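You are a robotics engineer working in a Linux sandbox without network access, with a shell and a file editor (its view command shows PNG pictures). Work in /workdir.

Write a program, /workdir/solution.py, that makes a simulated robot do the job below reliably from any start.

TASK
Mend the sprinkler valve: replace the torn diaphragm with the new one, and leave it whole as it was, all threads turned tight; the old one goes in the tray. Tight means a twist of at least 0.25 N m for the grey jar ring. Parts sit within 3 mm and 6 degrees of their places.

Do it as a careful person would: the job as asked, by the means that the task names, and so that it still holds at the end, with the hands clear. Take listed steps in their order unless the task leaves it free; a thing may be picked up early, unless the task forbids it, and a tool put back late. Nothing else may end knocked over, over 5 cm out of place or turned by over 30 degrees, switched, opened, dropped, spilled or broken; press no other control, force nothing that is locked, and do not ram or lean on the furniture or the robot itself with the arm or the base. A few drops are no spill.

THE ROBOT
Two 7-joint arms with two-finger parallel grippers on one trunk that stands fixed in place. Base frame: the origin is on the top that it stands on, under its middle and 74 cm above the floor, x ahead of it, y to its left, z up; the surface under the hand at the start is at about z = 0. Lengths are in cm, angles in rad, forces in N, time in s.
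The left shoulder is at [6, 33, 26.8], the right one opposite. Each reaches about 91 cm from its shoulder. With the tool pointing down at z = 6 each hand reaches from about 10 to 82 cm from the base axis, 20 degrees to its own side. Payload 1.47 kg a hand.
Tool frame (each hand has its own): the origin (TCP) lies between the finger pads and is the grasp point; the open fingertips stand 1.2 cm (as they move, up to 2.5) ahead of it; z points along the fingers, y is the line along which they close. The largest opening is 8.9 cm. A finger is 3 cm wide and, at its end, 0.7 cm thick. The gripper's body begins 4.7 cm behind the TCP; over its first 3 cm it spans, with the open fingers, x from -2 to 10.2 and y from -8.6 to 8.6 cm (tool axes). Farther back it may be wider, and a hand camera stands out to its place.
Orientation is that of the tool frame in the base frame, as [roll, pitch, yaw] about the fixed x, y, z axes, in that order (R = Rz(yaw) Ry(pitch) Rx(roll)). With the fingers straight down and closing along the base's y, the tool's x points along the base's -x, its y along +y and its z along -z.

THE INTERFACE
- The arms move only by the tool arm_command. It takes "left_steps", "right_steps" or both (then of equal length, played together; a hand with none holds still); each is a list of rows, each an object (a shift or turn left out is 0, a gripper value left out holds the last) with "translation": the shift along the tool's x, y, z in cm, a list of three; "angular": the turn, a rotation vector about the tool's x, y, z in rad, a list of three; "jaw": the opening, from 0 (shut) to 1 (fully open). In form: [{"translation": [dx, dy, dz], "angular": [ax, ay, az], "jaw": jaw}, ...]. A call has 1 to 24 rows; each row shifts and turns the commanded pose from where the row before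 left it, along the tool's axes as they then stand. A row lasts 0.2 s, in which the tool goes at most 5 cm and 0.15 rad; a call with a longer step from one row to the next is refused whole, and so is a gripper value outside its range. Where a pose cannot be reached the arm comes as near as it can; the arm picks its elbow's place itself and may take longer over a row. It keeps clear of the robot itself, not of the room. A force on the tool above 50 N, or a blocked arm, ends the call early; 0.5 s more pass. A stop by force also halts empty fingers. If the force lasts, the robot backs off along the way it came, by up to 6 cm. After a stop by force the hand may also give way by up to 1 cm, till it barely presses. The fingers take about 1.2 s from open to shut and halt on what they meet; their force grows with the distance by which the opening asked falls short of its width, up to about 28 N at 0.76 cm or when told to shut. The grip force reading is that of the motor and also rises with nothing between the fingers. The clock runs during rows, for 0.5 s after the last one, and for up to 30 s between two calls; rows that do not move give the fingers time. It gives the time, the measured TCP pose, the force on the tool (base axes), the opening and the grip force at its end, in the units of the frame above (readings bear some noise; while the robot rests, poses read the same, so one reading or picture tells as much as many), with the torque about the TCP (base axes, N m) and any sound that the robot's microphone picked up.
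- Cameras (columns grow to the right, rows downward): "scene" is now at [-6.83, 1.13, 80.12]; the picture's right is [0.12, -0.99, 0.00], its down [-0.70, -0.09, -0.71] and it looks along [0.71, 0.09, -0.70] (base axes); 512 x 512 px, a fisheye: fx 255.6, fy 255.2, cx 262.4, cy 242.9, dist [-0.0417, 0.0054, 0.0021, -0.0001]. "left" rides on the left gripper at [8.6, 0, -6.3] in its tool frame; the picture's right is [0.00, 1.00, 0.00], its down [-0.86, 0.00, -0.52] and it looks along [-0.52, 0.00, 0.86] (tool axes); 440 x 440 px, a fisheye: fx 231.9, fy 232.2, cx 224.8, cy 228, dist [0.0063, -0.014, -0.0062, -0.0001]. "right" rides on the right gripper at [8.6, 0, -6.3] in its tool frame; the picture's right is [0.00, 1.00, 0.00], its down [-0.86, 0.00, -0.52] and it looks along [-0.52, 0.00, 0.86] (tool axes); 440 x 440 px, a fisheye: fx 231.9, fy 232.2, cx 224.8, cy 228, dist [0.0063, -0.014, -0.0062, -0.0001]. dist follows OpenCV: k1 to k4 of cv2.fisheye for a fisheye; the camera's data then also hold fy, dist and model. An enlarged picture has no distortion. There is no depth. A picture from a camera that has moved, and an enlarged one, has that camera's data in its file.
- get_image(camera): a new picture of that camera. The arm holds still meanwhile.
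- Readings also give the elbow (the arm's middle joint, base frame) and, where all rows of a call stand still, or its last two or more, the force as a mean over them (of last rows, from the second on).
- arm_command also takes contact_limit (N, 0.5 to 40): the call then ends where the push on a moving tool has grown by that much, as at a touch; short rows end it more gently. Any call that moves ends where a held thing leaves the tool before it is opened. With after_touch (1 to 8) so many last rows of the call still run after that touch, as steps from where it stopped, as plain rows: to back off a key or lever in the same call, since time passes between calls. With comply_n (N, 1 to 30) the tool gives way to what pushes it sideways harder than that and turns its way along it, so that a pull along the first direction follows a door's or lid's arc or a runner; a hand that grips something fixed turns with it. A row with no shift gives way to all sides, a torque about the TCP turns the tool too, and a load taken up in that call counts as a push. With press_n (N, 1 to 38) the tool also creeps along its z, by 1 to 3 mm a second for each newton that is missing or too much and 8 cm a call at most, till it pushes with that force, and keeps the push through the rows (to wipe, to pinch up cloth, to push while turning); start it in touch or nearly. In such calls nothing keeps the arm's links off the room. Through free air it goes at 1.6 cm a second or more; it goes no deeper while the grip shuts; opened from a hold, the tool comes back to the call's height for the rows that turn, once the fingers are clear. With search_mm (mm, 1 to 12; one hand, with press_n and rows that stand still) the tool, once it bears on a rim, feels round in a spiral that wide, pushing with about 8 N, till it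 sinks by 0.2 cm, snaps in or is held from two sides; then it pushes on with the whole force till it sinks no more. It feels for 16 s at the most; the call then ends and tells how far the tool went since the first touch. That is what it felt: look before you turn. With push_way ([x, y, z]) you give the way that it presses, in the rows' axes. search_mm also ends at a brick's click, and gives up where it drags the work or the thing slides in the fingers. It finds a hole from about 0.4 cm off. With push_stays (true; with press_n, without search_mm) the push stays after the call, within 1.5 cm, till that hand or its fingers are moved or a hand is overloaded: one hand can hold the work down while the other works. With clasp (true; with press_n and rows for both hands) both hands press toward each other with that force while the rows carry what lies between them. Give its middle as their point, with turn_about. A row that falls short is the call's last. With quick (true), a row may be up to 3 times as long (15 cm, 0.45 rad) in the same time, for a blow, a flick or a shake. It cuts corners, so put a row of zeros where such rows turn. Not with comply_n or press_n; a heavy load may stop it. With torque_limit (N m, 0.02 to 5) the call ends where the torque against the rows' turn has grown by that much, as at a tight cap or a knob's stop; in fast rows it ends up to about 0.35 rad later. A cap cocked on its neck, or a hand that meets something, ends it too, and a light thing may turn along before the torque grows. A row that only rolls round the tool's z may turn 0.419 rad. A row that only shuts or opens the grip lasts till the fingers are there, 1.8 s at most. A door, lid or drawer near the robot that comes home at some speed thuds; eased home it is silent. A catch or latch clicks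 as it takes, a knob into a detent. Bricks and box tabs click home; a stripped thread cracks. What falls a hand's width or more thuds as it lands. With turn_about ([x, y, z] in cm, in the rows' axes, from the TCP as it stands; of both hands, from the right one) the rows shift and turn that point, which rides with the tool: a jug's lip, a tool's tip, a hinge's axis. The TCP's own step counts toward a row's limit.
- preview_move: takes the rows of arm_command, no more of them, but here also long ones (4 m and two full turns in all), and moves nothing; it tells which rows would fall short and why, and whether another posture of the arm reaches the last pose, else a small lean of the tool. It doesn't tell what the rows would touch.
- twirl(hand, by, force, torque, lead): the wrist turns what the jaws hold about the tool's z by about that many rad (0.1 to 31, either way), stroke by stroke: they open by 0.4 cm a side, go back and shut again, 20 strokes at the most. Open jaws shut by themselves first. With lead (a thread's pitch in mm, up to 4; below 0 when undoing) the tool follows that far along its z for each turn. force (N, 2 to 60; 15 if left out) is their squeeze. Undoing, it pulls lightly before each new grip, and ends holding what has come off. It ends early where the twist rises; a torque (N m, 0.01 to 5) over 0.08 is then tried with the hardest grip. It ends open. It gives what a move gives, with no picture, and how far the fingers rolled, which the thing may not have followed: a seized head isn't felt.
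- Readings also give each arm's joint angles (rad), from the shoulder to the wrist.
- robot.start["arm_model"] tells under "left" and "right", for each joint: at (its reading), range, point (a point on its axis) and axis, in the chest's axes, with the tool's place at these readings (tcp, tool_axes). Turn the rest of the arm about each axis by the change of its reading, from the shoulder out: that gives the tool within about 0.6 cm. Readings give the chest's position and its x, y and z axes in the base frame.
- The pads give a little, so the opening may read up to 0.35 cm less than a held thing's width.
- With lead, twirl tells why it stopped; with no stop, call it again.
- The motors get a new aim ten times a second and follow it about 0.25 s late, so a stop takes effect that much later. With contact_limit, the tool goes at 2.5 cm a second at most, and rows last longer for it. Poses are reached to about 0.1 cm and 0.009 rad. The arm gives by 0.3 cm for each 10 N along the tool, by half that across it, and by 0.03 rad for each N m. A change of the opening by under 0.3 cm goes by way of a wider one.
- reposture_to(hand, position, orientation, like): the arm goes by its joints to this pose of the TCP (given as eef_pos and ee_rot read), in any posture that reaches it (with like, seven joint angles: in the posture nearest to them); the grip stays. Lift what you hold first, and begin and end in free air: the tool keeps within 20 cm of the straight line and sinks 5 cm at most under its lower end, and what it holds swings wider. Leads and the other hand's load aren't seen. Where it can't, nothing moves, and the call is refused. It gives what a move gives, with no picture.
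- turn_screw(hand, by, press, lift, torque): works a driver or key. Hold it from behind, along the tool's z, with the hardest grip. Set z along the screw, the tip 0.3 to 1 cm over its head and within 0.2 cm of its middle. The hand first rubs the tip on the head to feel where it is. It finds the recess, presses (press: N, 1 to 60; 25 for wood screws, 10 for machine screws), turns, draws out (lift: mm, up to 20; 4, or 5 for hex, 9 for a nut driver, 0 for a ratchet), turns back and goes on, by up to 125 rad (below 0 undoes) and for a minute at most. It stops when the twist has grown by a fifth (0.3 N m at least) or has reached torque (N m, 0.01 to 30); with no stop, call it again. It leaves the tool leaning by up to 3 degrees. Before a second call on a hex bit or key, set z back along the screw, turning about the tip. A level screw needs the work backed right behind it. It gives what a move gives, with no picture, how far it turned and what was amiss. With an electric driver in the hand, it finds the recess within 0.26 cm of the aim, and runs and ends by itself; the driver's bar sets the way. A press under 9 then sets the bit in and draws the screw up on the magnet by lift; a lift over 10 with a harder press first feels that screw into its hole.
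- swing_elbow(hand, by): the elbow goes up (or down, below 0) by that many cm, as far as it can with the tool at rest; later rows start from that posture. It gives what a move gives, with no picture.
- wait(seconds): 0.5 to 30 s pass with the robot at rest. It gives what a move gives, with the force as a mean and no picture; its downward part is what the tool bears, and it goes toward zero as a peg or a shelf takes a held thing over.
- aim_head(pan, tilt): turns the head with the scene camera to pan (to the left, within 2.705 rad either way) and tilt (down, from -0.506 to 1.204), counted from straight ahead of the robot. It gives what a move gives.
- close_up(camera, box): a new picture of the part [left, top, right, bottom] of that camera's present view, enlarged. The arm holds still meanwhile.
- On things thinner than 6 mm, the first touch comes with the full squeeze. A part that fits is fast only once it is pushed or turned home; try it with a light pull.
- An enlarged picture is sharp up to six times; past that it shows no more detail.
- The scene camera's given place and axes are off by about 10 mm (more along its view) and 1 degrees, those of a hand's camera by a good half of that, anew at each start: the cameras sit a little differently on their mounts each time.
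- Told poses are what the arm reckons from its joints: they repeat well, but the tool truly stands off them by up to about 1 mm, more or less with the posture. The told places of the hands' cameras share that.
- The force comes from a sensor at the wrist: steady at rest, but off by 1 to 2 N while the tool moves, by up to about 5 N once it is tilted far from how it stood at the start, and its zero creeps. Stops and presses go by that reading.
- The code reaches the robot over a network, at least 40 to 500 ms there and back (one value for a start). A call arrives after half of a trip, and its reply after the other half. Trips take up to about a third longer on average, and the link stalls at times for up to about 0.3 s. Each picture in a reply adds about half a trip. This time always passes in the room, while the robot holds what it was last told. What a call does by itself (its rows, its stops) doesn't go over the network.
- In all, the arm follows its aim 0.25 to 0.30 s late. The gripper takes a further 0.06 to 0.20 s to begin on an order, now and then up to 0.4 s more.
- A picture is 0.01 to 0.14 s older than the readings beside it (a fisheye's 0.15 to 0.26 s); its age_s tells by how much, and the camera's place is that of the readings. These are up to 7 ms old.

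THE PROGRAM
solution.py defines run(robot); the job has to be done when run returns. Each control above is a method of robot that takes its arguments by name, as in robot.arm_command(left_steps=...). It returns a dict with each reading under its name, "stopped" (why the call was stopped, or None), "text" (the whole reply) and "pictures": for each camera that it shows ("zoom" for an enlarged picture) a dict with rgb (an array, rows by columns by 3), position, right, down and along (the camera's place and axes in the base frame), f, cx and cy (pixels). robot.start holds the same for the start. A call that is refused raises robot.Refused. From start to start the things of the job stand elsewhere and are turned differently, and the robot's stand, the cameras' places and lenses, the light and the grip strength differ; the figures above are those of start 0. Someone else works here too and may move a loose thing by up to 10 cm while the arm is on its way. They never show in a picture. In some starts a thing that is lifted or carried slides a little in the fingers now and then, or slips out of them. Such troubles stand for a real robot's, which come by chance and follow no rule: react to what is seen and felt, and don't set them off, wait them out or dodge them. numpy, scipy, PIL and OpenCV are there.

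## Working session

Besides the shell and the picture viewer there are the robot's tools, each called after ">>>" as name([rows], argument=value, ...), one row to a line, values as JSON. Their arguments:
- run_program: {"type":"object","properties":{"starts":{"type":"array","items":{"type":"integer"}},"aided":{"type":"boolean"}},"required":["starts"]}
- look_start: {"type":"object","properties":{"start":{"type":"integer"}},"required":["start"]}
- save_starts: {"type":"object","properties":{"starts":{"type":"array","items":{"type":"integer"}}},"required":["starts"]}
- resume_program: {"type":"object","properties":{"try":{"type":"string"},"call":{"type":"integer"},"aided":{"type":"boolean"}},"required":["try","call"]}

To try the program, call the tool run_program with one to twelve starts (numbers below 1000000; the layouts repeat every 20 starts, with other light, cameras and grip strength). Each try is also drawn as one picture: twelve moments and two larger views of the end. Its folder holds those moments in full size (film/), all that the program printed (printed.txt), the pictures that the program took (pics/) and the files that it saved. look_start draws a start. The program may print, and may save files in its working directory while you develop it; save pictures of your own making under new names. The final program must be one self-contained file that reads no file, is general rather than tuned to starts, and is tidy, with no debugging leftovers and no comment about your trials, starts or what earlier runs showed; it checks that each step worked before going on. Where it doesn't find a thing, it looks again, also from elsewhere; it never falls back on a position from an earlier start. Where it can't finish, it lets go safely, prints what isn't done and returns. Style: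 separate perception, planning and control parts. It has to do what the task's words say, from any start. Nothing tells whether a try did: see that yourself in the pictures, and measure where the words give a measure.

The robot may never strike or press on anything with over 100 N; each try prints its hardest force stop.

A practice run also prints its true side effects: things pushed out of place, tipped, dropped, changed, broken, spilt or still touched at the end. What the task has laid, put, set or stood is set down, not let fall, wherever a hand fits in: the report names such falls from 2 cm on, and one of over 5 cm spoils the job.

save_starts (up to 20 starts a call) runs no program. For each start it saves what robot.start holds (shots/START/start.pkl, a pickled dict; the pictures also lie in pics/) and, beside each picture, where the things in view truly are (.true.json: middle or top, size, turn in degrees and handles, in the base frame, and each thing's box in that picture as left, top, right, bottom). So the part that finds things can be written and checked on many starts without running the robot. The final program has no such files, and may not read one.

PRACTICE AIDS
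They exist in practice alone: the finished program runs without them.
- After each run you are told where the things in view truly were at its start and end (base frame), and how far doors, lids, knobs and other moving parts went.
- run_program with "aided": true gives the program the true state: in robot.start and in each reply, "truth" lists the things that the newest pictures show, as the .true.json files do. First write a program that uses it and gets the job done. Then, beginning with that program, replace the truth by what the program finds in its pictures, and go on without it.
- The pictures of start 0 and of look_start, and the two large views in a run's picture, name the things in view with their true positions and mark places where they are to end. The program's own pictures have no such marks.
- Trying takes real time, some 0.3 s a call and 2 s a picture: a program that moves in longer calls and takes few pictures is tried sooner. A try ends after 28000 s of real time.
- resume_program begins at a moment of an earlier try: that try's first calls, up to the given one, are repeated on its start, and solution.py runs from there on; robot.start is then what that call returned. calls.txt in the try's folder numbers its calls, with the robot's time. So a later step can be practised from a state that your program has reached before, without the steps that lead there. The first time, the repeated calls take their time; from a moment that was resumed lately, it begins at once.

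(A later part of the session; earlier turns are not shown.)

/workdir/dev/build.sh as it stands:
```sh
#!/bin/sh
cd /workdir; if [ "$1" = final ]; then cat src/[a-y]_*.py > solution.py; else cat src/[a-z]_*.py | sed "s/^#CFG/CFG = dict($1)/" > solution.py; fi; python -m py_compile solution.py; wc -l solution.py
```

```bash
cd /workdir && cat src/c_planning.py
```

```text
# ======================================================================================
# Planning
# ======================================================================================

PLAY = 1.6          # how much wider than a part the fingers open
LAST_FALL = 1.2     # how far a part that is stood up may drop from tilted fingers

# width: the opening that holds the part; kind: whether the part is taken UPRIGHT,
# SLANTED so that tilting the hand stands it up, or ANYHOW to get it out of a corner.
Grasp = namedtuple('Grasp', 'tool width kind cost', defaults=[0.0])
UPRIGHT, SLANTED, ANYHOW = range(3)


def from_bracket(points):
    return np.linalg.norm(np.maximum(0, np.abs(points - BRACKET[0]) - BRACKET[1]), axis=-1)


class Obstacles:
    """Distances to what stands on the table, from a grid of heights, and to the mast's bracket that overhangs it."""

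    def __init__(self, table, heights):
        self.table, self.heights = table, heights
        self.levels = np.unique(heights[heights > 0])
        self.distances = np.stack([cv2.distanceTransform((heights < level).astype(np.uint8), cv2.DIST_L2, 5)
                                   for level in self.levels], -1) * table.CELL - table.CELL / 2

    def room(self, points):
        """The distance from each point to the nearest obstacle."""
        above = np.maximum(0, points[..., 2:] - self.levels)
        aside = np.maximum(0, self.distances[self.table.cells(points)])
        return np.minimum(np.hypot(aside, above).min(-1), from_bracket(points))

    def hide(self, points, eye):
        """Which points on the mat lie under or behind an obstacle for a camera at `eye`."""
        hidden = np.zeros(points.shape[:-1], bool)
        for z in np.arange(0.1, min(self.levels[-1], eye[2]), 0.5):
            passed = points + (eye - points) * z / eye[2]
            hidden |= (self.heights[self.table.cells(passed)] > z) | (from_bracket(passed) == 0)
        return hidden


class Table:
    """What is known of the table: the valve's board, the tray, the loose parts and other things."""
    CELL = 0.5
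    POINTS = lattice(np.arange(-4, 66, CELL), np.arange(-48, 48, CELL), [0.0])[:, :, 0]
    CLUTTER_HEIGHT = 4.5
    CARD_SLOPE, CARD_HEIGHT = 2.1, 28.0

    def __init__(self):
        self.board = self.tray = None
        self.inside = [TORN, SPRING, BONNET, RING]
        self.ring_foot = RING_HOME
        self.loose = {}     # the poses of parts that lie about
        self.lost = {}      # the last known places of parts that have to be looked for
        self.clutter = np.zeros(self.POINTS.shape[:2])
        self.bare = np.zeros(self.POINTS.shape[:2], bool)

    def cells(self, points):
        index = np.round((points[..., :2] - self.POINTS[0, 0, :2]) / self.CELL).astype(int)
        return tuple(np.clip(index[..., k], 0, self.POINTS.shape[k] - 1) for k in (0, 1))

    def distance_from(self, xy):
        return np.linalg.norm(self.POINTS[..., :2] - xy, axis=-1)

    def foot_of(self, part):
        """The height of a part's foot while it is in the valve."""
        return self.ring_foot if part is RING else part.seat

    def stack(self, without=None):
        """The valve's body with the parts that are in it."""
        layers = [(part.shape, self.foot_of(part)) for part in self.inside if part is not without]
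        return Stack([(BODY_SHAPE, 0), *layers])

    def put_inside(self, part):
        self.lost.pop(part, None)
        self.inside.append(part)
        if part is RING:
            self.ring_foot = RING.seat

    def put_loose(self, part, pose):
        self.lost.pop(part, None)
        self.loose[part] = pose

    def place_of(self, part):
        if part not in self.loose:
            raise Trouble(f'the {part.name} is not at hand')
        return self.loose[part]

    def lose(self, part, last_seen):
        self.loose.pop(part, None)
        self.inside = [other for other in self.inside if other is not part]
        self.lost[part] = frame([*last_seen[:2, 3], 0])

    def in_tray(self, point):
        return self.tray is not None and bool(inside_box(point, self.tray, TRAY))

    def on_valve(self, pose):
        return apart(pose, self.board) < 5 and pose[2, 3] > 5

    def allows(self, part, pose):
        """Whether a part can lie at a pose: not in the air, not sunk into anything, and not where another one is."""
        middle, hull = middle_of(part.shape, pose), transform(pose, part.shape.hull)
        lowest = PIPES[2] - 0.6 if inside_box(middle, self.board, PIPES, -0.9) else 0.0
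        if apart(frame(middle), self.board) < 3:
            lowest = part.seat
        highest = self.obstacles().heights[self.cells(hull)].max()
        return (lowest - 0.9 < hull[:, 2].min() < highest + 1.0
                and all(np.linalg.norm(middle_of(other.shape, at) - middle) > 1.5 for other, at in self.loose.items()))

    def floor(self, point):
        """The height of the level surface under a point."""
        return BOARD[2] if inside_box(point, self.board, BOARD) else TRAY_FLOOR * self.in_tray(point)

    def obstacles(self, without=None, clutter=True):
        heights = self.clutter * clutter

        def put(mask, height):
            heights[mask] = np.maximum(heights[mask], height)

        for x, radius, height in MAST:
            put(self.distance_from([x, 0]) < radius, height)
        for shoulder in SHOULDERS.values():
            put(self.distance_from(shoulder) < 9, 32)
        put(inside_box(self.POINTS, self.board, BOARD), BOARD[2])
        put(inside_box(self.POINTS, self.board, PIPES), PIPES[2])
        from_valve = self.distance_from(self.board[:2, 3])
        for shape, foot in self.stack(without).layers:
            for radius, z in shape.profile:
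                put(from_valve < radius, foot + z)
        if self.tray is not None:
            outer, inner = (inside_box(self.POINTS, self.tray, TRAY, margin) for margin in (0.4, -0.7))
            put(outer & ~inner, TRAY[2])
        for part, pose in self.loose.items():
            if part is not without:
                hull = transform(pose, part.shape.hull)
                corners = cv2.convexHull(np.stack(self.cells(hull)[::-1], 1).astype(np.int32))
                put(cv2.fillConvexPoly(np.zeros(heights.shape, np.uint8), corners, 1) > 0, round(hull[:, 2].max(), 1))
        return Obstacles(self, heights)

    def unexplained(self, view, points, colours, margin, clutter=True):
        """Which points on the mat show neither the mat nor something known."""
        known = self.obstacles(clutter=clutter).hide(points, view.camera[:3, 3])
        if self.tray is not None:
            known |= inside_box(points, self.tray, TRAY)
        cell = points[1, 0, 0] - points[0, 0, 0]
        return colours['shown'] & ~colours['mat'] & (ndimage.distance_transform_edt(~known) * cell > margin)

    def hiding_places(self, view, spot):
        """Points near a spot at which a lost part may lie: odd patches of a view, then the board and the tray."""
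        points = patch_around(spot, 16, 0.2)
        odd = self.unexplained(view, points, view.colours(points), 0.5) & ~view.screened(points)
        places = [blob[:3, 3] for blob in blobs(points, ndimage.binary_closing(odd, iterations=2), 0.4, 70)]
        known = list(transform(self.board, lattice([-9, -3, 3, 9], [-4, 4], [BOARD[2]]).reshape(-1, 3)))
        if self.tray is not None:
            known.append(transform(self.tray, [0, 0, TRAY_FLOOR]))
        known = [point for point in known if apart(frame(point), spot) < 14]
        return [point for some in (places, known) for point in sorted(some, key=lambda p: apart(frame(p), spot))[:5]]

    def survey(self, view):
        """Notes the bare mat and takes all else that the head camera shows for an obstacle."""
        colours = view.colours(self.POINTS)
        self.bare = colours['mat']
        robot = (self.POINTS[..., 0] < 15) & (np.abs(self.POINTS[..., 1]) < 6.5)
        for shoulder in SHOULDERS.values():
            robot |= self.distance_from(shoulder) < 14
        other = self.unexplained(view, self.POINTS, colours, 1.3, clutter=False) & ~robot
        other = ndimage.binary_opening(other, np.ones((2, 2)))
        self.clutter = other * self.CLUTTER_HEIGHT
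        beyond = self.POINTS[..., 0] > self.board[0, 3] + 2
        labels, count = ndimage.label(ndimage.binary_opening(other & beyond, np.ones((9, 9))))
        for label in range(1, count + 1):
            self.add_card(labels == label)

    def add_card(self, silhouette):
        """Takes a large silhouette that runs out of the far side of the map for a card leaning back."""
        if not silhouette[-6:].any():
            return
        corners = cv2.convexHull(np.argwhere(silhouette)[:, ::-1].astype(np.int32))
        card = cv2.fillConvexPoly(np.zeros(silhouette.shape, np.uint8), corners, 1) > 0
        heights = np.minimum(self.CARD_HEIGHT, np.ceil(1 + self.CARD_SLOPE * self.CELL * np.cumsum(card, 0))) * card
        self.clutter = np.maximum(self.clutter, ndimage.maximum_filter(heights, (1, 5)))

    def on_card(self, pose):
        return self.clutter[self.cells(pose[:3, 3])] > self.CLUTTER_HEIGHT

    def parking_spots(self, part):
        """Bare places for a part, the best first: roomy, near the valve and easy to reach."""
        room = self.obstacles(without=part).room(self.POINTS)
        room = np.minimum(room, ndimage.distance_transform_edt(self.bare) * self.CELL + 1) - part.shape.radius
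        cramped = sum(np.maximum(0, least - self.distance_from(xy))
                      for xy, least in ((SHOULDERS['left'], 28), (SHOULDERS['right'], 28), ([0, 0], 20)))
        cost = 0.25 * self.distance_from(self.board[:2, 3]) - np.minimum(room, 5.0) + 0.6 * cramped
        cost[(room < 1.5) | (self.POINTS[..., 0] < 10)] = np.inf
        while np.isfinite(cost.min()):
            spot = self.POINTS[np.unravel_index(cost.argmin(), cost.shape)]
            cost[self.distance_from(spot[:2]) < 4] = np.inf
            yield frame(spot)


def outward(side, pose):
    """The heading away from an arm's base, at which its wrist is in the middle of its range."""
    x, y = pose[:2, 3] - SHOULDERS[side]
    return np.arctan2(y, x)


def opening_for(width):
    return min(MAX_GAP, width + PLAY)


def tool_over(place, heading, height):
    return frame(place[:3, 3] + [0, 0, height], downward(heading))


def tool_for(place, heading, shape, grip, tilt=None):
    """The tool pose that puts a held shape on a place: at a given tilt, else as upright as the hand can stand it.

    `grip` is the shape's pose in the tool frame.
    """
    axes = downward(heading, tilt or 0.0)
    if tilt is None:
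        slant = np.arctan2(grip[0, 2], -grip[2, 2])
        axes = tipping(axes @ grip[:3, 2], turn(z=heading) @ turn(y=slant - np.clip(slant, *TILTS))[:, 2]) @ axes
    return resting(shape, axes @ grip[:3, :3], place[:3, 3]) @ inverse(grip)


def headings_at(side, place):
    return outward(side, place) + np.linspace(-2.5, 2.5, 21)


def tool_cost(obstacles, side, tool, gap, target):
    """Low where the hand has room, also to shut, and its camera sees the target point; infinite where it can't be."""
    hand = np.vstack([Fingers(gap).underside(), Fingers(max(0.0, gap - PLAY)).underside()])
    room = obstacles.room(transform(tool, hand)).min()
    sight = obstacles.room(np.linspace(target, (tool @ NOMINAL_MOUNT)[:3, 3], 12)[2:]).min()
    twist = abs(wrap(heading_of(tool) - outward(side, tool)))
    cramped = is_tilted(tool) and np.hypot(*(transform(tool, [0, 0, -WRIST])[:2] - SHOULDERS[side])) < 24
    if room < 0.2 or twist > 2.6 or cramped:
        return np.inf
    return 0.1 * twist ** 2 + 0.1 * twist - min(room, 2.0) - 0.5 * min(sight, 1.5)


def ranked(choices, costs):
    return [choices[k] for k in np.argsort(costs, kind='stable') if np.isfinite(costs[k])]


def rank_tools(obstacles, side, tools, gap, target):
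    """The usable tool poses, the best first."""
    return ranked(tools, [tool_cost(obstacles, side, tool, gap, target) for tool in tools])


def plain_grasps(side, part, pose):
    """Grasps in line with a part that stands about upright; the fingers close level."""
    for heading in headings_at(side, pose):
        axes = tipping([0, 0, 1], pose[:3, 2]) @ downward(heading)
        for aside in (0, -0.6, 0.6, -1.1, 1.1) if abs(axes[2, 1]) < 0.12 else ():
            tool = frame(transform(pose, [0, 0, part.grip]), axes) @ frame([aside, 0, 0])
            yield Grasp(tool, part.width, UPRIGHT, 2.5 * abs(aside))


def slanted_grasps(part, pose):
    """Grasps that pinch a toppled part by its belt so that tilting the hand stands it up."""
    shape, lean = part.shape, lean_of(pose)
    yaws = np.arange(0, 2 * np.pi, 0.3) if lean > 3 else [np.arctan2(pose[1, 2], pose[0, 2])]
    z, x, depth = lattice(np.linspace(*part.belt, 6), np.linspace(-1.2, 1.2, 13),
                          np.arange(0.25, 1.2, 0.1)).reshape(-1, 3).T

    def room_below(part_lean, hand_tilt):
        height = resting(shape, turn(y=part_lean), np.zeros(3))[2, 3] + z * np.cos(part_lean)
        return height - depth * np.cos(hand_tilt) - x * np.sin(hand_tilt) - 1.5 * abs(np.sin(hand_tilt))

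    for way, tilt in lattice([1, -1], np.linspace(*TILTS, 9)).reshape(-1, 2):
        slant = way * lean + tilt
        last_tilt = np.clip(slant, *TILTS)
        last_lean = abs(slant - last_tilt)
        fall = np.maximum(0, 0.2 - room_below(last_lean, last_tilt))
        hold = np.minimum(depth, 1.5 - np.abs(x))
        costs = 5 * max(0, last_lean - 0.1) + abs(tilt) + 0.3 * abs(last_tilt) + 0.5 * fall - 3 * np.minimum(hold, 0.6)
        costs[(room_below(lean, tilt) < 0.2) | (fall > LAST_FALL)] = np.inf
        k = costs.argmin()
        for yaw in yaws if np.isfinite(costs[k]) else []:
            axes = downward(yaw + np.pi * (way < 0), tilt)
            pinch = [x[k], 0, Fingers(2 * shape.radius).tip - depth[k]]
            yield Grasp(frame(transform(pose, [0, 0, z[k]]) - axes @ pinch, axes), 2 * shape.radius, SLANTED, costs[k])


def rough_grasps(part, pose):
    """Grasps that pinch a part anywhere; best square to its axis, near its middle and deep between the fingers."""
    hull = transform(pose, part.shape.hull)
    yaw = np.arctan2(pose[1, 2], pose[0, 2])
    for skew, tilt, aside, share in lattice(np.arange(12) * np.pi / 6, np.linspace(*TILTS, 7), [-1.15, 0, 1.15],
                                            [0.2, 0.5, 0.8]).reshape(-1, 4):
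        axes = downward(yaw + skew, tilt)
        ends = frame(transform(pose, [0, 0, share * part.shape.height]) - aside * axes[:, 0], axes)
        depth = min(0.6, (ends[2, 3] - 1.5 * abs(np.sin(tilt)) - hull[:, 2].min() - 0.2) / np.cos(tilt))
        x, y, z = transform(inverse(ends), hull).T
        y = y[(np.abs(x) < 1.7) & (z < depth + 0.2)]
        if depth > 0.2 and len(y) and np.ptp(y) + PLAY < MAX_GAP:
            tool = ends @ frame([0, (y.min() + y.max()) / 2, depth - Fingers(np.ptp(y)).tip])
            cost = 2 * abs(np.sin(2 * skew)) + abs(tilt) + 0.5 * abs(aside) + 2 * abs(share - 0.5) - 3 * depth
            yield Grasp(tool, np.ptp(y), ANYHOW, cost)


def rank_grasps(table, side, part, pose, rough):
    """The usable grasps of a loose part, the best first; rough ones if asked for or where no other has room."""
    obstacles, top = table.obstacles(without=part), transform(pose, [0, 0, part.shape.height])

    def usable(grasps):
        return ranked(grasps, [grasp.cost + tool_cost(obstacles, side, grasp.tool, opening_for(grasp.width), top)
                               for grasp in grasps])

    proper = usable(list(slanted_grasps(part, pose) if lean_of(pose) > 0.35 else plain_grasps(side, part, pose)))
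    return proper if (proper and not rough) or table.on_valve(pose) else usable(list(rough_grasps(part, pose)))


def standoff(tool, rise):
    """Where the hand comes from to a pose: from above, but along its tilted fingers near the mast's bracket."""
    if is_tilted(tool) and apart(tool, frame()) < 13:
        return tool @ frame([0, 0, -1.5 * rise])
    return shifted(tool, z=rise)


def in_the_open(pose, distance):
    """A pose shifted toward the open middle of the table."""
    way = np.array([30.0, 0.0]) - pose[:2, 3]
    return shifted(pose, *distance * way / max(np.linalg.norm(way), 1e-6))


def straightened(tool):
    return frame(tool[:3, 3], downward(heading_of(tool))) if is_tilted(tool) else tool


def between(side, start, target, step, swing, twist=None):
    """Poses along a straight move, turning the way that keeps the wrist in its range.

    `twist` is about how far the wrist is turned from its middle at the start, where that is known.
    """
    first = outward(side, start) + (twist or 0.0)
    first += wrap(heading_of(start) - first)
    sweep = outward(side, target) + wrap(heading_of(target) - outward(side, target)) - first
    if abs(wrap(sweep)) < 0.3:
        sweep = wrap(sweep)
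    rest = Rotation.from_matrix(start[:3, :3].T @ turn(z=-sweep) @ target[:3, :3]).as_rotvec()
    shift = target[:3, 3] - start[:3, 3]
    count = max(1, int(np.ceil(max(np.linalg.norm(shift) / step, (abs(sweep) + np.linalg.norm(rest)) / swing))))
    return [frame(start[:3, 3] + shift * t, turn(z=sweep * t) @ start[:3, :3] @ turn(*rest * t))
            for t in np.arange(1, count + 1) / count]


def plan_route(obstacles, side, stops, body, height, clearance=6.5):
    """Waypoints up, across by way of some stops and down, at `height` or as much higher as leaves room for `body`."""
    swept = np.vstack([transform(at_height(pose, 0), body) for a, b in zip(stops, stops[1:])
                       for pose in [a, *between(side, a, b, 1.5, 0.2)]])
    height = max(height, clearance - swept[:, 2].min())
    wanted = min(1.6, obstacles.room(swept + [0, 0, max(height, 40)]).min())
    while obstacles.room(swept + [0, 0, height]).min() < wanted:
        height += 0.5
    return [at_height(stop, height) for stop in stops] + stops[-1:]


def plan_routes(obstacles, side, start, target, body):
    """Routes for `body` (points in the tool frame): a straight one, and near the robot lower and wider ones too."""
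    leaving, arriving = [start, straightened(start)], [straightened(target), target]
    low, high = sorted([start[2, 3], target[2, 3]])
    yield plan_route(obstacles, side, leaving + arriving, body, high)
    if min(start[0, 3], target[0, 3]) < 18:
        across = between(side, leaving[1], arriving[0], 5, 0.5)
        detour = [shifted(across[len(across) // 2], x=10)]
        for by_way_of, height in ((detour, high), ([], low), (detour, low)):
            yield plan_route(obstacles, side, leaving + by_way_of + arriving, body, height)
    if start[0, 3] < 18:
        way_out = plan_route(obstacles, side, [start, in_the_open(start, 8)], body, start[2, 3], clearance=1.5)[:2]
        yield way_out + plan_route(obstacles, side, [way_out[1], straightened(way_out[1]), *arriving], body, high)
```

```bash
cd /workdir && cat src/d_control.py; cat dev/odd.py; cat dev/lg.sh
```

```text
# ======================================================================================
# Control
# ======================================================================================

LOW_ELBOW = 45.0


class FellShort(Trouble):
    """The arm could not get to a pose."""


class Dropped(Trouble):
    """The held part has left the fingers."""

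    def __init__(self, part, place):
        super().__init__(f'the {part.name} slipped out of the fingers')
        self.part, self.place = part, place


class Link:
    """The robot, with its latest readings."""

    def __init__(self, robot):
        self.robot, self.readings, self.settled = robot, robot.start, False

    def act(self, control, **arguments):
        try:
            self.readings = getattr(self.robot, control)(**arguments)
        except self.robot.Refused as refusal:
            raise Trouble(f'{control} was refused: {refusal}')
        self.settled = False
        return self.readings

    def settle(self):
        if not self.settled:
            self.act('wait', seconds=0.8)
            self.settled = True

    def close_up(self, camera, local, radius):
        """An enlarged picture of the ball of that radius round a point given in the camera's frame."""
        lens = self.robot.start['pictures'][camera]
        size = lens['rgb'].shape[0]
        aside = max(np.hypot(*local[:2]), 1e-6)
        middle = [lens['cx'], lens['cy']] + lens['f'] * np.arctan2(aside, local[2]) * local[:2] / aside
        half = np.clip(lens['f'] * np.arctan(radius / np.linalg.norm(local)), size / 12, size / 2.8)
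        u, v = np.clip(middle, half, size - half)
        self.settle()
        box = [int(u - half), int(v - half), int(u + half), int(v + half)]
        return self.robot.close_up(camera=camera, box=box)['pictures']['zoom']


class Arm:
    """One arm with its gripper and its camera."""

    def __init__(self, link, side):
        self.link, self.side = link, side
        self.sign = 1 if side == 'left' else -1
        self.mount = NOMINAL_MOUNT
        self.told_mount = NOMINAL_MOUNT
        self.looks = []             # pairs of the tool's reading and the camera's pose as told
        self.offset = np.zeros(3)   # of the tool's place as the camera's data give it, from its reading
        self.valve = None           # the valve's axis as this arm sees it, once its camera is calibrated
        self.part = None            # what it holds
        self.grip = None            # that part's pose in the tool frame
        self.grasp = None           # how it was taken
        self.caution = {}           # options for all further moves, once something unseen has been met
        self.aim = self.pose

    def reading(self, name):
        return self.link.readings[f'{self.side}_{name}']

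    @property
    def told_pose(self):
        return frame(self.reading('eef_pos'), Rotation.from_euler('xyz', self.reading('ee_rot')).as_matrix())

    @property
    def pose(self):
        return shifted(self.told_pose, *self.offset)

    @property
    def gap(self):
        return self.reading('finger_gap')

    @property
    def twist(self):
        return self.sign * self.reading('joint angles')[6]

    def body(self):
        """Points on the hand and on what it holds, also should that slide, in the tool frame."""
        points = Fingers(self.gap).underside()
        if self.part is None:
            return points
        held = transform(self.grip, self.part.shape.hull[::3])
        return np.vstack([points, held, held + [0, 0, SLIDE]])

    def settle(self):
        """Lets the arm come to rest, and reckons further moves from where it really is."""
        self.link.settle()
        self.aim = self.pose
        self.check_hold()

    def check_hold(self):
        if self.part is not None and self.gap < self.grasp.width - 0.28:
            part, self.part = self.part, None
            raise Dropped(part, self.pose)

    def hold(self, part, pose, kind=UPRIGHT):
        """Notes that the fingers now hold a part that has the given pose."""
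        self.part, self.grip, self.grasp = part, inverse(self.pose) @ pose, Grasp(self.pose, self.gap, kind)

    def tool_for(self, place, heading):
        tilt = np.arcsin(self.grasp.tool[2, 0]) if self.grasp.kind == ANYHOW else None
        return tool_for(place, heading, self.part.shape, self.grip, tilt)

    def look(self, point, radius):
        self.settle()
        picture = self.link.close_up(self.side, transform(inverse(self.pose @ self.mount), point), radius)
        self.looks.append((self.told_pose, camera_pose(picture)))
        self.reconcile()
        tool = camera_pose(picture) @ inverse(self.told_mount)
        return View(picture, tool @ self.mount, tool, self.gap)

    def reconcile(self):
        """Brings the tool's readings into line with the camera's data, which are steadier."""
        self.offset = np.mean([(camera @ inverse(self.told_mount) - tool)[:3, 3] for tool, camera in self.looks], 0)
        self.aim = self.pose

    def adopt(self, calibration):
        """Takes over a finished calibration of the camera."""
        self.told_mount = mount_as_told(self.looks)
        self.mount = self.told_mount @ inverse(NOMINAL_MOUNT) @ calibration.mount()
        self.valve = calibration.valve()
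        self.reconcile()

    @staticmethod
    def rows(start, poses):
        steps = [inverse(a) @ b for a, b in zip([start, *poses], poses)]
        return [{'translation': step[:3, 3].tolist(),
                 'angular': Rotation.from_matrix(step[:3, :3]).as_rotvec().tolist()} for step in steps]

    def can_follow(self, route):
        poses = [self.aim]
        for stop in route:
            if not np.allclose(stop, poses[-1], atol=0.003):
                unturned = abs(wrap(heading_of(poses[-1]) - heading_of(self.aim))) < 0.01
                poses += between(self.side, poses[-1], stop, 9.0, 0.6, self.twist if unturned else None)
        if len(poses) == 1:
            return True
        if len(poses) > 25:
            poses = [poses[k] for k in np.linspace(0, len(poses) - 1, 25).round().astype(int)]
        try:
            preview = self.link.robot.preview_move(**{f'{self.side}_steps': self.rows(poses[0], poses[1:])})
        except self.link.robot.Refused:
            return False
        return 'fall short' not in preview['text']

    def command(self, rows, **options):
        """Sends rows and checks that a held part is still there; tells whether the call was stopped."""
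        reply = self.link.act('arm_command', **{f'{self.side}_steps': rows}, **options)
        short = 'out of reach' in reply['text']
        if reply['stopped'] or short:
            self.aim = self.pose
        self.check_hold()
        if short:
            raise FellShort(f'the {self.side} arm fell short')
        return bool(reply['stopped'])

    def follow(self, poses, **options):
        for k in range(0, len(poses), 24):
            rows = self.rows(self.aim, poses[k:k + 24])
            self.aim = poses[k:k + 24][-1]
            if self.command(rows, **options):
                return True
        return False

    def feel(self, target, force, step=0.15):
        """Moves straight toward a pose till something pushes back; tells whether it did."""
        return self.follow(between(self.side, self.aim, target, step, 0.05, self.twist), contact_limit=force)

    def move(self, target):
        """Moves straight to a pose through free air."""
        if np.allclose(target, self.aim, atol=0.003):
            return
        step = 4.0 if self.part is None else 2.5
        if self.follow(between(self.side, self.aim, target, step, 0.14, self.twist), **self.caution):
            self.caution = {'contact_limit': 15}
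            raise Trouble(f'the {self.side} arm was stopped on its way')

    def keep_elbow_up(self):
        """Swings the elbow back up if it has sunk, which would bring the forearm near the table."""
        if self.reading('elbow')[2] < LOW_ELBOW:
            self.link.act('swing_elbow', hand=self.side, by=15)
            self.check_hold()

    def roll(self, angle, rate=0.41, lead=0.0, **options):
        """Turns about the tool's z, following a thread of the given pitch."""
        turns = np.linspace(0, angle, int(np.ceil(abs(angle) / rate)) + 1)[1:]
        return self.follow([self.aim @ frame([0, 0, lead * a / (2 * np.pi)], turn(z=a)) for a in turns], **options)

    def set_gap(self, gap):
        self.command([{'jaw': min(1.0, gap / MAX_GAP)}])

    def release(self):
        self.part = None
        self.set_gap(opening_for(self.grasp.width))

    def line_up(self, place):
        """Brings the foot of the held part over a place as closely as the arm can."""
        for _ in range(5):
            self.settle()
            error = (place - self.pose @ self.grip)[:2, 3]
            if np.hypot(*error) < 0.05:
                break
            self.move(shifted(self.aim, *0.8 * error))

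    def press(self, force, **options):
        """Pushes along the tool's z with the given force."""
        self.command([{'translation': [0, 0, 0]}] * 10, press_n=force, **options)
        self.aim = self.pose


import sys,re,glob
for f in sorted(glob.glob(f'/workdir/runs/{sys.argv[1]}*/log.txt')):
    print('==',f.split('/')[-2]); prev=''; hist=[]
    for l in open(f):
        m=re.search(r' d \[([^\]]*)\]',l); big=m and max(abs(float(x)) for x in m.group(1).split())>(0.25 if 'held' in l else 1.5)
        sup=re.search(r'held .* (askew|slid) (\S+)',l); tilt=re.match(r' +(gap \S+ )?tilt (\S+)',l)
        if (big or (sup and float(sup.group(2))<0.55) or (tilt and abs(float(tilt.group(2)))>5) or any(k in l for k in (' NO ','!!','press_n','left the tool','examine','short','calibrate right','Traceback','Error','NOTE'))) and 'preview' not in l and 'Dropped' not in l:
            print(re.sub(' +',' ',l.rstrip())[:int(sys.argv[2]) if len(sys.argv)>2 else 190])
#!/bin/sh
# lg.sh RUN from to : log without previews and failed examines
grep -v preview /workdir/runs/$1/log.txt | sed 's/np.float64//g; s/  */ /g; s/the force on the tool changed by as muc/TOUCH/; s/{.contact_limit.: /{/' | awk '/examine/{ if (last=="ex") {n++; keep=$0; next} else {last="ex"; print; next} } { if (n>0) {print "   ...", n-1, "more"; print keep}; n=0; last=""; print }' | sed -n "${2:-1},${3:-999}p" | cut -c1-${4:-175}
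```

```bash
cd /workdir && sh dev/build.sh "" && cat src/z_debug.py | head -170; awk 'length>120' src/[a-e]_*.py | wc -l; python -m pyflakes --version 2>/dev/null
```

```text
2045 solution.py


# ---- debugging (development only)
import pickle, traceback
#CFG
np.set_printoptions(suppress=True, precision=2, linewidth=200)
LOG = open('log.txt', 'w'); DATA = []; LAST = {'drops': 0, 'elbow': 99}
def log(*a): print(*a, file=LOG, flush=True)
def tr(name):
    for t in LAST.get('truth') or []:
        if name.split()[-1] in t['name'] and (name.split()[0] in t['name']): return f"TRUE {t['centre']} foot {t['foot_top_z'][0]} tilt {t['tilt']}"
    return ''
class Spy:
    def __init__(s, r):
        s.r = r; s.start = r.start; s.Refused = r.Refused; s.n = 0
        if CFG.get('resume'): s.start = {**r.wait(seconds=0.5), 'pictures': {c: r.get_image(camera=c)['pictures'][c] for c in ('left', 'right', 'scene')}}
        LAST['rng'] = np.random.default_rng(int(abs(s.start['left_eef_pos'][0] * 1000 + s.start['pictures']['left']['rgb'].sum())) + CFG.get('seed', 0))
    def inject(s, k):
        job, rng = LAST.get('job'), LAST['rng']
        if job is None or job.arm.part is None or LAST['drops'] >= CFG.get('drops', 0) or 'press_n' in k: return None
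        arm = job.arm; key = arm.side + '_steps'; rows = k.get(key); part = arm.part
        if not rows or 'jaw' in rows[0] or arm.grasp.kind or part.name not in CFG.get('parts', [part.name]): return None
        if apart(arm.aim, arm.valve) < 2 and arm.aim[2, 3] < part.seat + part.grip + 1.2: return None
        if apart(arm.aim, arm.valve) < 2 and rng.random() > CFG.get('valve', 1): return None
        if rng.random() > CFG['p'] * min(len(rows), 8) / 5: return None
        cut = int(rng.integers(1, len(rows) + 1)); LAST['drops'] += 1
        wide = {'jaw': min(1, (arm.grasp.width + 1.5) / MAX_GAP)}; shut = {'jaw': part.squeeze / MAX_GAP}
        r = s.r.arm_command(**{**k, key: rows[:cut]}); s.n += 1
        p = np.array(r[arm.side + '_eef_pos']); far = np.hypot(*(p[:2] - arm.valve[:2, 3])) > 7
        tilt = rng.uniform(*CFG.get('tilts', (0.5, 0.95))) if far and p[2] > 7 and rng.random() < CFG.get('tilt', 0) else 0
        at = frame(p, Rotation.from_euler('xyz', r[arm.side + '_ee_rot']).as_matrix()); obst = job.table.obstacles()
        while tilt > 0.05 and obst.room(transform(at @ frame(axes=turn(y=tilt)), Fingers(arm.gap + 1.5).underside())).min() < 3: tilt -= 0.1
        tilt = max(tilt, 0) * (tilt > 0.05)
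        log(f'NOTE inject drop of {part.name} at', p, 'tilt', round(tilt, 2))
        if tilt:
            s.r.arm_command(**{key: [{'angular': [0, tilt / 8, 0]}] * 8}); s.n += 2
        s.r.arm_command(**{key: [wide, {}, {}, {}]}); s.n += 1
        if tilt: s.r.arm_command(**{key: [{'angular': [0, -tilt / 8, 0]}] * 8})
        r = s.r.arm_command(**{key: [shut]})
        return {**r, 'stopped': 'injected'}
    def __getattr__(s, name):
        f = getattr(s.r, name)
        def g(**k):
            r = s.inject(k) if name == 'arm_command' else None
            s.n += 1; r = r or f(**k)
            if 'truth' in r: LAST['truth'] = r['truth']
            if name == 'preview_move' and 'fall short' in r['text']: log(f'  #{s.n} preview', r['text'][:130].replace('\n', ' '))
            if name in ('arm_command', 'twirl'):
                side = k.get('hand') or ('left' if 'left_steps' in k else 'right')
                known = ('stopped in', 'time_s', 'left_', 'right_', 'chest', 'head', 'left joints', 'right joints', 'stops so far')
                extra = [l[:200] for l in r['text'].split('\n') if not l.startswith(known)]
                opts = {a: b for a, b in k.items() if 'steps' not in a}
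                if r[side + '_elbow'][2] < min(45, LAST['elbow'] - 2): LAST['elbow'] = r[side + '_elbow'][2]; log(f'  #{s.n} NOTE low elbow', r[side + '_elbow'], r[side + '_eef_pos'], r[side + '_ee_rot'])
                if r['stopped'] or extra or 'press_n' in k:
                    log(f'  #{s.n} t{r["time_s"]} {side}', opts, r[side + '_eef_pos'], 'F', r[side + '_force'], 'gap', r[side + '_finger_gap'], (r['stopped'] or '').split('):')[-1][:(40 if 'as much as was asked' in (r['stopped'] or '') else 160)], *extra)
            return r
        return g
_look = Arm.look
def look(self, point, radius):
    v = _look(self, point, radius); LAST['view'] = v
    return v
Arm.look = look
_locate = locate
def locate(view, shape, guesses, *a, **k):
    s = _locate(view, shape, guesses, *a, **k); LAST['found'] = s; LAST['guess'] = guesses[0]
    return s
def keep(part, v, pose, guess, **k):
    j = LAST['job']
    DATA.append(dict(n=j.link.robot.n, part=part.name, rgb=v.rgb, f=v.f, c=v.centre, camera=v.camera, tool=v.tool, gap=j.arm.gap, pose=pose, guess=guess, held=j.arm.part is not None, valve=j.arm.valve, inside=[q.name for q in j.table.inside], truth=LAST.get('truth'), **k))
def lean_text(pose): return f'lean {np.degrees(lean_of(pose)):.0f}' + (f' yaw {np.degrees(np.arctan2(pose[1, 2], pose[0, 2])):.0f}' if lean_of(pose) > 0.1 else '')
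_sight = Job.sight
def sight(self, part, guess, reach, upright=None):
    p = _sight(self, part, guess, reach, upright); s = LAST['found']
    keep(part, LAST['view'], s.pose, guess)
    log(f'  #{self.link.robot.n} sight {part.name}', 'OK' if p is not None else 'NO', round(s.support, 2), s.pose[:3, 3], 'd', (s.pose - guess)[:3, 3], lean_text(s.pose), tr(part.name))
    return p
Job.sight = sight
_tumbled = locate_tumbled
def locate_tumbled(view, part, point, *a):
    out = list(_tumbled(view, part, point, *a)); best = max(out or [Sighting(frame(point), 0)], key=lambda s: s.support)
    keep(part, view, best.pose, frame(point), examined=True)
    log(f"  #{LAST['job'].link.robot.n} examine", point, np.array([s.support for s in out]), middle_of(part.shape, best.pose), lean_text(best.pose), tr(part.name))
    return out
_tri = triangulate
def triangulate(first, second, shape, pose, screens):
    s = _tri(first, second, shape, pose, screens)
    if s.support > 0.5: log('     fused', round(s.support, 2), middle_of(shape, s.pose), lean_text(s.pose))
    return s
_hiding = Table.hiding_places
def hiding_places(self, view, spot):
    out = _hiding(self, view, spot); j = LAST['job']
    DATA.append(dict(n=j.link.robot.n, part='wide', rgb=view.rgb, f=view.f, c=view.centre, camera=view.camera, tool=view.tool, gap=j.arm.gap, spot=spot, places=out, truth=LAST.get('truth'), table=pickle.dumps({**self.__dict__, 'inside': [p.name for p in self.inside], 'loose': {p.name: v for p, v in self.loose.items()}, 'lost': {}})))
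    log(f'  #{j.link.robot.n} wide', spot[:2, 3], len(out))
    return out
Table.hiding_places = hiding_places
_track = track_held
def track_held(view, shape, expected, screens):
    s = _track(view, shape, expected, screens); j = LAST['job']; part = j.arm.part
    keep(part, view, s.pose, expected)
    log(f'  #{j.link.robot.n} held {part.name}', 'askew' if s is LAST['found'] else 'slid', round(s.support, 2), s.pose[:3, 3], 'd', view.tool[:3, :3].T @ (s.pose - expected)[:3, 3], lean_text(s.pose), tr(part.name))
    return s
def spy(cls, name, after=None, before=None):
    f = getattr(cls, name)
    def g(self, *a, **k):
        if cls is Job: LAST['job'] = self
        log(f'#{self.link.robot.n} t{self.link.readings["time_s"]} {name}', *[x.name if isinstance(x, Part) else x[:3, 3] for x in a if isinstance(x, (Part, np.ndarray))], *[f'width {x.width:.2f} kind {x.kind}' for x in a if isinstance(x, Grasp)])
        if before: before(self, *a)
        try: r = f(self, *a, **k)
        except Trouble as e: log('  !!', name, type(e).__name__, e); raise
        if after: log('   ', *after(self))
        return r
    setattr(cls, name, g)
def mover(j, part=None):
    rng = LAST['rng']
    if rng.random() < CFG.get('mover', 0):
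        a = rng.uniform(0, 7); d = rng.uniform(1, 10) * np.array([np.cos(a), np.sin(a)]); log('NOTE belief moved', d)
        if part is None: j.table.tray = shifted(j.table.tray, *d)
        elif part in j.table.loose: j.table.loose[part] = shifted(j.table.loose[part], *d)
for n_ in ('set_down', 'insert', 'search', 'take_from_valve', 'unscrew_ring', 'tighten_ring', 'check_tray'): spy(Job, n_)
spy(Job, 'pick_up', before=mover); spy(Job, 'discard', before=mover)
spy(Job, 'take', lambda j: ('kind', j.arm.part and j.arm.grasp.kind, 'gap', j.arm.gap, 'tilt', np.degrees(np.arcsin(j.arm.pose[2, 0])).round(), 'twist', round(j.arm.twist, 2), 'elbow', j.arm.reading('elbow')))
spy(Arm, 'release', lambda a: ('tilt', np.degrees(np.arcsin(a.pose[2, 0])).round(), 'twist', round(a.twist, 2), 'elbow', a.reading('elbow')))
spy(Job, 'calibrate', lambda j: (j.arm.side, j.arm.valve[:3, 3], (inverse(NOMINAL_MOUNT) @ j.arm.mount)[:3, 3], 'offset', j.arm.offset, 'told', j.arm.told_mount[:3, 3]))
spy(Job, 'find_tray', lambda j: (j.table.tray[:2, 3],))
spy(Job, 'survey', lambda j: ('yaw', np.degrees(np.arctan2(j.table.board[1, 0], j.table.board[0, 0])).round(1), 'tray', None if j.table.tray is None else j.table.tray[:2, 3], 'new', [p[:2, 3] for p in j.table.loose.values()], cv2.imwrite('map.png', np.dstack([j.table.obstacles().heights * 9 + 60 * (j.table.obstacles().heights > 0), j.table.bare * 90, 0 * j.table.bare]).clip(0, 255).astype(np.uint8)[::-1, ::-1])),
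    before=lambda j: setattr(j, 'arm', j.arms[int(CFG.get('right', 0))]))
spy(Arm, 'line_up', lambda a: ('err', (a.pose @ a.grip - a.valve)[:2, 3], 'z', (a.pose @ a.grip)[2, 3].round(2)))
if CFG.get('reach'):
    def work(j):
        j.survey(); j.table.loose.clear(); j.table.inside = []; j.table.inside = [TORN, SPRING, BONNET, RING]
        for arm in j.arms:
            j.use(arm)
            for p in CFG['reach']:
                j.table.loose[NEW] = frame([*p, 0]); res = []
                try:
                    res.append('hover %d' % j.hover(frame([*p, 0]), 13.2))
                    for rough in (False, True):
                        g = j.reach_for(NEW, [], rough)
                        res.append('none' if g is None else 'kind %d head %.0f tilt %.0f w %.1f' % (g.kind, np.degrees(heading_of(g.tool)), np.degrees(np.arcsin(g.tool[2, 0])), g.width))
                        if g is not None: break
                except Trouble as e: res.append(str(e))
                log('REACH', arm.side, p, *res)
    Job.work = work
if CFG.get('resume'):
    _table = Table.__init__
    def table_init(t):
        _table(t); t.inside = []; t.board = frame([99, 0, 0])
        for part, p in zip((RING, BONNET, SPRING, TORN), CFG['resume']): t.loose[part] = frame(p)
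    Table.__init__ = table_init
    _survey = Job.survey
    def survey(j): _survey(j); j.binned = True
    Job.survey = survey
_run = run
def run(robot):
    try: _run(Spy(robot))
    except Exception: log(traceback.format_exc()); raise
    finally: pickle.dump(DATA, open('data.pkl', 'wb'))
0
```

>>> run_program(starts=[114,117,120,121,118,122], aided=true)

```text
start 114: the program ran to its end; ended at 564 s after 357 calls; force stops 0; side effects: none; picture: runs/045_start114/film.png
truly, at the start (base frame, cm): new diaphragm middle [20.6, 5.8, 1.6], turned 32.0 degrees; green valve bonnet middle [27.5, 11.0, 11.1], turned -90.0 degrees; grey jar ring middle [27.5, 11.0, 8.7], turned -90.0 degrees; scrap tray top [33.0, -12.5, 0.4], turned -90.0 degrees; valve leaflet middle [48.8, 18.0, 13.3], turned -95.0 degrees; tray middle [33.0, -12.5, 1.2], turned -90.0 degrees; orange grommet middle [33.0, -25.0, 1.9], turned -90.0 degrees; saddle washer middle [27.5, -25.0, 1.7], turned -90.0 degrees; washer board middle [27.5, -25.0, 0.8], turned -90.0 degrees; saddle washer middle [22.0, -25.0, 1.7], turned -90.0 degrees; saddle bolt middle [33.5, -32.5, 1.5], turned -90.0 degrees; saddle bolt middle [33.5, -38.0, 1.5], turned -90.0 degrees; lower saddle half middle [22.5, -34.5, 1.0], turned -90.0 degrees
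truly, at the end (base frame, cm): new diaphragm middle [27.5, 11.0, 8.7], turned 148.0 degrees; green valve bonnet middle [27.5, 11.0, 11.1], turned -90.0 degrees; grey jar ring middle [27.5, 11.0, 8.7], turned -79.0 degrees; torn diaphragm middle [33.4, -12.6, 2.0], turned -45.0 degrees; scrap tray top [33.0, -12.5, 0.4], turned -90.0 degrees; saddle leaflet middle [55.9, -54.0, 13.3], turned -90.0 degrees; drilled pipe middle [37.6, -54.0, 2.5], turned -90.0 degrees; pipe rest middle [37.5, -54.0, 1.1], turned -90.0 degrees; saddle bolt middle [33.5, -38.0, 1.5], turned -90.0 degrees; saddle bolt middle [33.5, -32.5, 1.5], turned -90.0 degrees; saddle outlet middle [22.5, -73.0, 2.2], turned -90.0 degrees; lower saddle half middle [22.5, -34.5, 1.0], turned -90.0 degrees
The valve is mended and the torn diaphragm is in the tray.

start 117: the program ran to its end; ended at 589 s after 375 calls; force stops 0; side effects: none; picture: runs/045_start117/film.png
truly, at the start (base frame, cm): new diaphragm middle [21.4, -8.7, 1.6], turned -7.0 degrees; green valve bonnet middle [32.5, 6.0, 11.1], turned -90.0 degrees; grey jar ring middle [32.5, 6.0, 8.7], turned -90.0 degrees; scrap tray top [38.0, -17.5, 0.4], turned -90.0 degrees; valve leaflet middle [52.3, 11.6, 13.3], turned -90.0 degrees; tray middle [38.0, -17.5, 1.2], turned -90.0 degrees; orange grommet middle [38.0, -30.0, 1.9], turned -90.0 degrees; saddle washer middle [32.5, -30.0, 1.7], turned -90.0 degrees; saddle washer middle [27.0, -30.0, 1.7], turned -90.0 degrees; washer board middle [32.5, -30.0, 0.8], turned -90.0 degrees
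truly, at the end (base frame, cm): new diaphragm middle [32.5, 6.0, 8.7], turned 16.0 degrees; green valve bonnet middle [32.5, 6.0, 11.1], turned -90.0 degrees; grey jar ring middle [32.5, 6.0, 8.7], turned -39.0 degrees; torn diaphragm middle [38.0, -17.5, 2.0], turned -45.0 degrees; scrap tray top [38.0, -17.5, 0.4], turned -90.0 degrees; saddle leaflet middle [60.9, -59.0, 13.3], turned -90.0 degrees; drilled pipe middle [42.6, -59.0, 2.5], turned -90.0 degrees; pipe rest middle [42.5, -59.0, 1.1], turned -90.0 degrees; saddle bolt middle [38.5, -43.0, 1.5], turned -90.0 degrees; saddle bolt middle [38.5, -37.5, 1.5], turned -90.0 degrees
The valve is mended and the torn diaphragm is in the tray.

start 120: the program ran to its end; ended at 669 s after 364 calls; force stops 0; side effects: none; picture: runs/045_start120/film.png
truly, at the start (base frame, cm): new diaphragm middle [17.5, 2.5, 1.6], turned 87.0 degrees; green valve bonnet middle [27.5, 11.0, 11.1], turned -90.0 degrees; grey jar ring middle [27.5, 11.0, 8.7], turned -90.0 degrees; scrap tray top [33.0, -12.5, 0.4], turned -90.0 degrees; valve leaflet middle [53.7, 2.7, 13.3], turned -91.0 degrees; tray middle [33.0, -12.5, 1.2], turned -90.0 degrees; orange grommet middle [33.0, -25.0, 1.9], turned -90.0 degrees; saddle washer middle [27.5, -25.0, 1.7], turned -90.0 degrees; washer board middle [27.5, -25.0, 0.8], turned -90.0 degrees; saddle washer middle [22.0, -25.0, 1.7], turned -90.0 degrees; saddle bolt middle [33.5, -32.5, 1.5], turned -90.0 degrees
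truly, at the end (base frame, cm): new diaphragm middle [27.5, 11.0, 8.7], turned 110.0 degrees; green valve bonnet middle [27.5, 11.0, 11.1], turned -90.0 degrees; grey jar ring middle [27.5, 11.0, 8.7], turned 93.0 degrees; torn diaphragm middle [33.1, -12.5, 2.0], turned -46.0 degrees; scrap tray top [33.0, -12.5, 0.4], turned -90.0 degrees; saddle leaflet middle [55.9, -54.0, 13.3], turned -90.0 degrees; drilled pipe middle [37.6, -54.0, 2.5], turned -90.0 degrees; pipe rest middle [37.5, -54.0, 1.1], turned -90.0 degrees; saddle bolt middle [33.5, -38.0, 1.5], turned -90.0 degrees; saddle bolt middle [33.5, -32.5, 1.5], turned -90.0 degrees
The valve is mended and the torn diaphragm is in the tray.

start 121: the program ran to its end; ended at 592 s after 357 calls; force stops 0; side effects: none; picture: runs/045_start121/film.png
truly, at the start (base frame, cm): new diaphragm middle [12.1, -5.1, 1.6], turned -21.0 degrees; green valve bonnet middle [32.5, 11.0, 11.1], turned -90.0 degrees; grey jar ring middle [32.5, 11.0, 8.7], turned -90.0 degrees; scrap tray top [34.1, -15.8, 0.4], turned 171.0 degrees; tray middle [34.1, -15.8, 1.2], turned 171.0 degrees; orange grommet middle [38.0, -25.0, 1.9], turned -90.0 degrees; saddle washer middle [32.5, -25.0, 1.7], turned -90.0 degrees; washer board middle [32.5, -25.0, 0.8], turned -90.0 degrees; saddle washer middle [27.0, -25.0, 1.7], turned -90.0 degrees; saddle bolt middle [38.5, -32.5, 1.5], turned -90.0 degrees; valve leaflet middle [51.7, 12.9, 13.3], turned -93.0 degrees; lower saddle half middle [27.5, -34.5, 1.0], turned -90.0 degrees; saddle bolt middle [38.5, -38.0, 1.5], turned -90.0 degrees
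truly, at the end (base frame, cm): new diaphragm middle [32.5, 11.0, 8.7], turned 20.0 degrees; green valve bonnet middle [32.5, 11.0, 11.1], turned -91.0 degrees; grey jar ring middle [32.5, 11.0, 8.7], turned -79.0 degrees; torn diaphragm middle [34.2, -15.8, 2.0], turned -139.0 degrees; scrap tray top [34.1, -15.8, 0.4], turned 171.0 degrees; drilled pipe middle [42.6, -54.0, 2.5], turned -90.0 degrees; saddle leaflet middle [60.9, -54.0, 13.3], turned -90.0 degrees; pipe rest middle [42.5, -54.0, 1.1], turned -90.0 degrees; saddle bolt middle [38.5, -38.0, 1.5], turned -90.0 degrees; saddle bolt middle [38.5, -32.5, 1.5], turned -90.0 degrees; saddle outlet middle [27.5, -73.0, 2.2], turned -90.0 degrees; lower saddle half middle [27.5, -34.5, 1.0], turned -90.0 degrees; orange grommet middle [38.0, -25.0, 1.9], turned -90.0 degrees
The valve is mended and the torn diaphragm is in the tray.

start 118: the program ran to its end; ended at 654 s after 383 calls; force stops 0; side effects: none; picture: runs/045_start118/film.png
truly, at the start (base frame, cm): new diaphragm middle [11.2, -2.3, 1.6], turned -122.0 degrees; green valve bonnet middle [27.5, 11.0, 11.1], turned -90.0 degrees; grey jar ring middle [27.5, 11.0, 8.7], turned -90.0 degrees; scrap tray top [25.0, -15.1, 0.4], turned 91.0 degrees; valve leaflet middle [47.2, 16.8, 13.3], turned -86.0 degrees; orange grommet middle [33.0, -25.0, 1.9], turned -90.0 degrees; tray middle [25.0, -15.1, 1.2], turned 91.0 degrees; saddle washer middle [27.5, -25.0, 1.7], turned -90.0 degrees; washer board middle [27.5, -25.0, 0.8], turned -90.0 degrees; saddle washer middle [22.0, -25.0, 1.7], turned -90.0 degrees; saddle bolt middle [33.5, -32.5, 1.5], turned -90.0 degrees; saddle bolt middle [33.5, -38.0,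 1.5], turned -90.0 degrees
truly, at the end (base frame, cm): new diaphragm middle [27.5, 11.0, 8.7], turned -129.0 degrees; green valve bonnet middle [27.5, 11.0, 11.1], turned -90.0 degrees; grey jar ring middle [27.5, 11.0, 8.7], turned -89.0 degrees; torn diaphragm middle [25.2, -15.4, 2.0], turned -41.0 degrees; scrap tray top [25.0, -15.1, 0.4], turned 91.0 degrees; saddle leaflet middle [55.9, -54.0, 13.3], turned -90.0 degrees; drilled pipe middle [37.6, -54.0, 2.5], turned -90.0 degrees; pipe rest middle [37.5, -54.0, 1.1], turned -90.0 degrees; saddle bolt middle [33.5, -38.0, 1.5], turned -90.0 degrees; saddle bolt middle [33.5, -32.5, 1.5], turned -90.0 degrees; saddle outlet middle [22.5, -73.0, 2.2], turned -90.0 degrees; lower saddle half middle [22.5, -34.5, 1.0], turned -90.0 degrees
The valve is mended and the torn diaphragm is in the tray.

start 122: the program ran to its end; ended at 543 s after 372 calls; force stops 0; side effects: none; picture: runs/045_start122/film.png
truly, at the start (base frame, cm): new diaphragm middle [8.5, 6.4, 1.6], turned 159.0 degrees; green valve bonnet middle [27.5, 16.0, 11.1], turned -90.0 degrees; grey jar ring middle [27.5, 16.0, 8.7], turned -90.0 degrees; scrap tray top [17.5, -6.9, 0.4], turned 148.0 degrees; valve leaflet middle [46.4, 21.7, 13.3], turned -80.0 degrees; orange grommet middle [33.0, -20.0, 1.9], turned -90.0 degrees
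truly, at the end (base frame, cm): new diaphragm middle [27.5, 16.0, 8.7], turned 77.0 degrees; green valve bonnet middle [27.5, 16.1, 11.1], turned -91.0 degrees; grey jar ring middle [27.5, 16.0, 8.7], turned -79.0 degrees; torn diaphragm middle [17.7, -6.9, 2.0], turned -168.0 degrees; scrap tray top [17.5, -6.9, 0.4], turned 148.0 degrees; saddle leaflet middle [55.9, -49.0, 13.3], turned -90.0 degrees; drilled pipe middle [37.6, -49.0, 2.5], turned -90.0 degrees; pipe rest middle [37.5, -49.0, 1.1], turned -90.0 degrees; valve leaflet middle [46.4, 21.7, 13.3], turned -80.0 degrees; saddle bolt middle [33.5, -33.0, 1.5], turned -90.0 degrees; saddle outlet middle [22.5, -68.0, 2.2], turned -90.0 degrees
The valve is mended and the torn diaphragm is in the tray.
```

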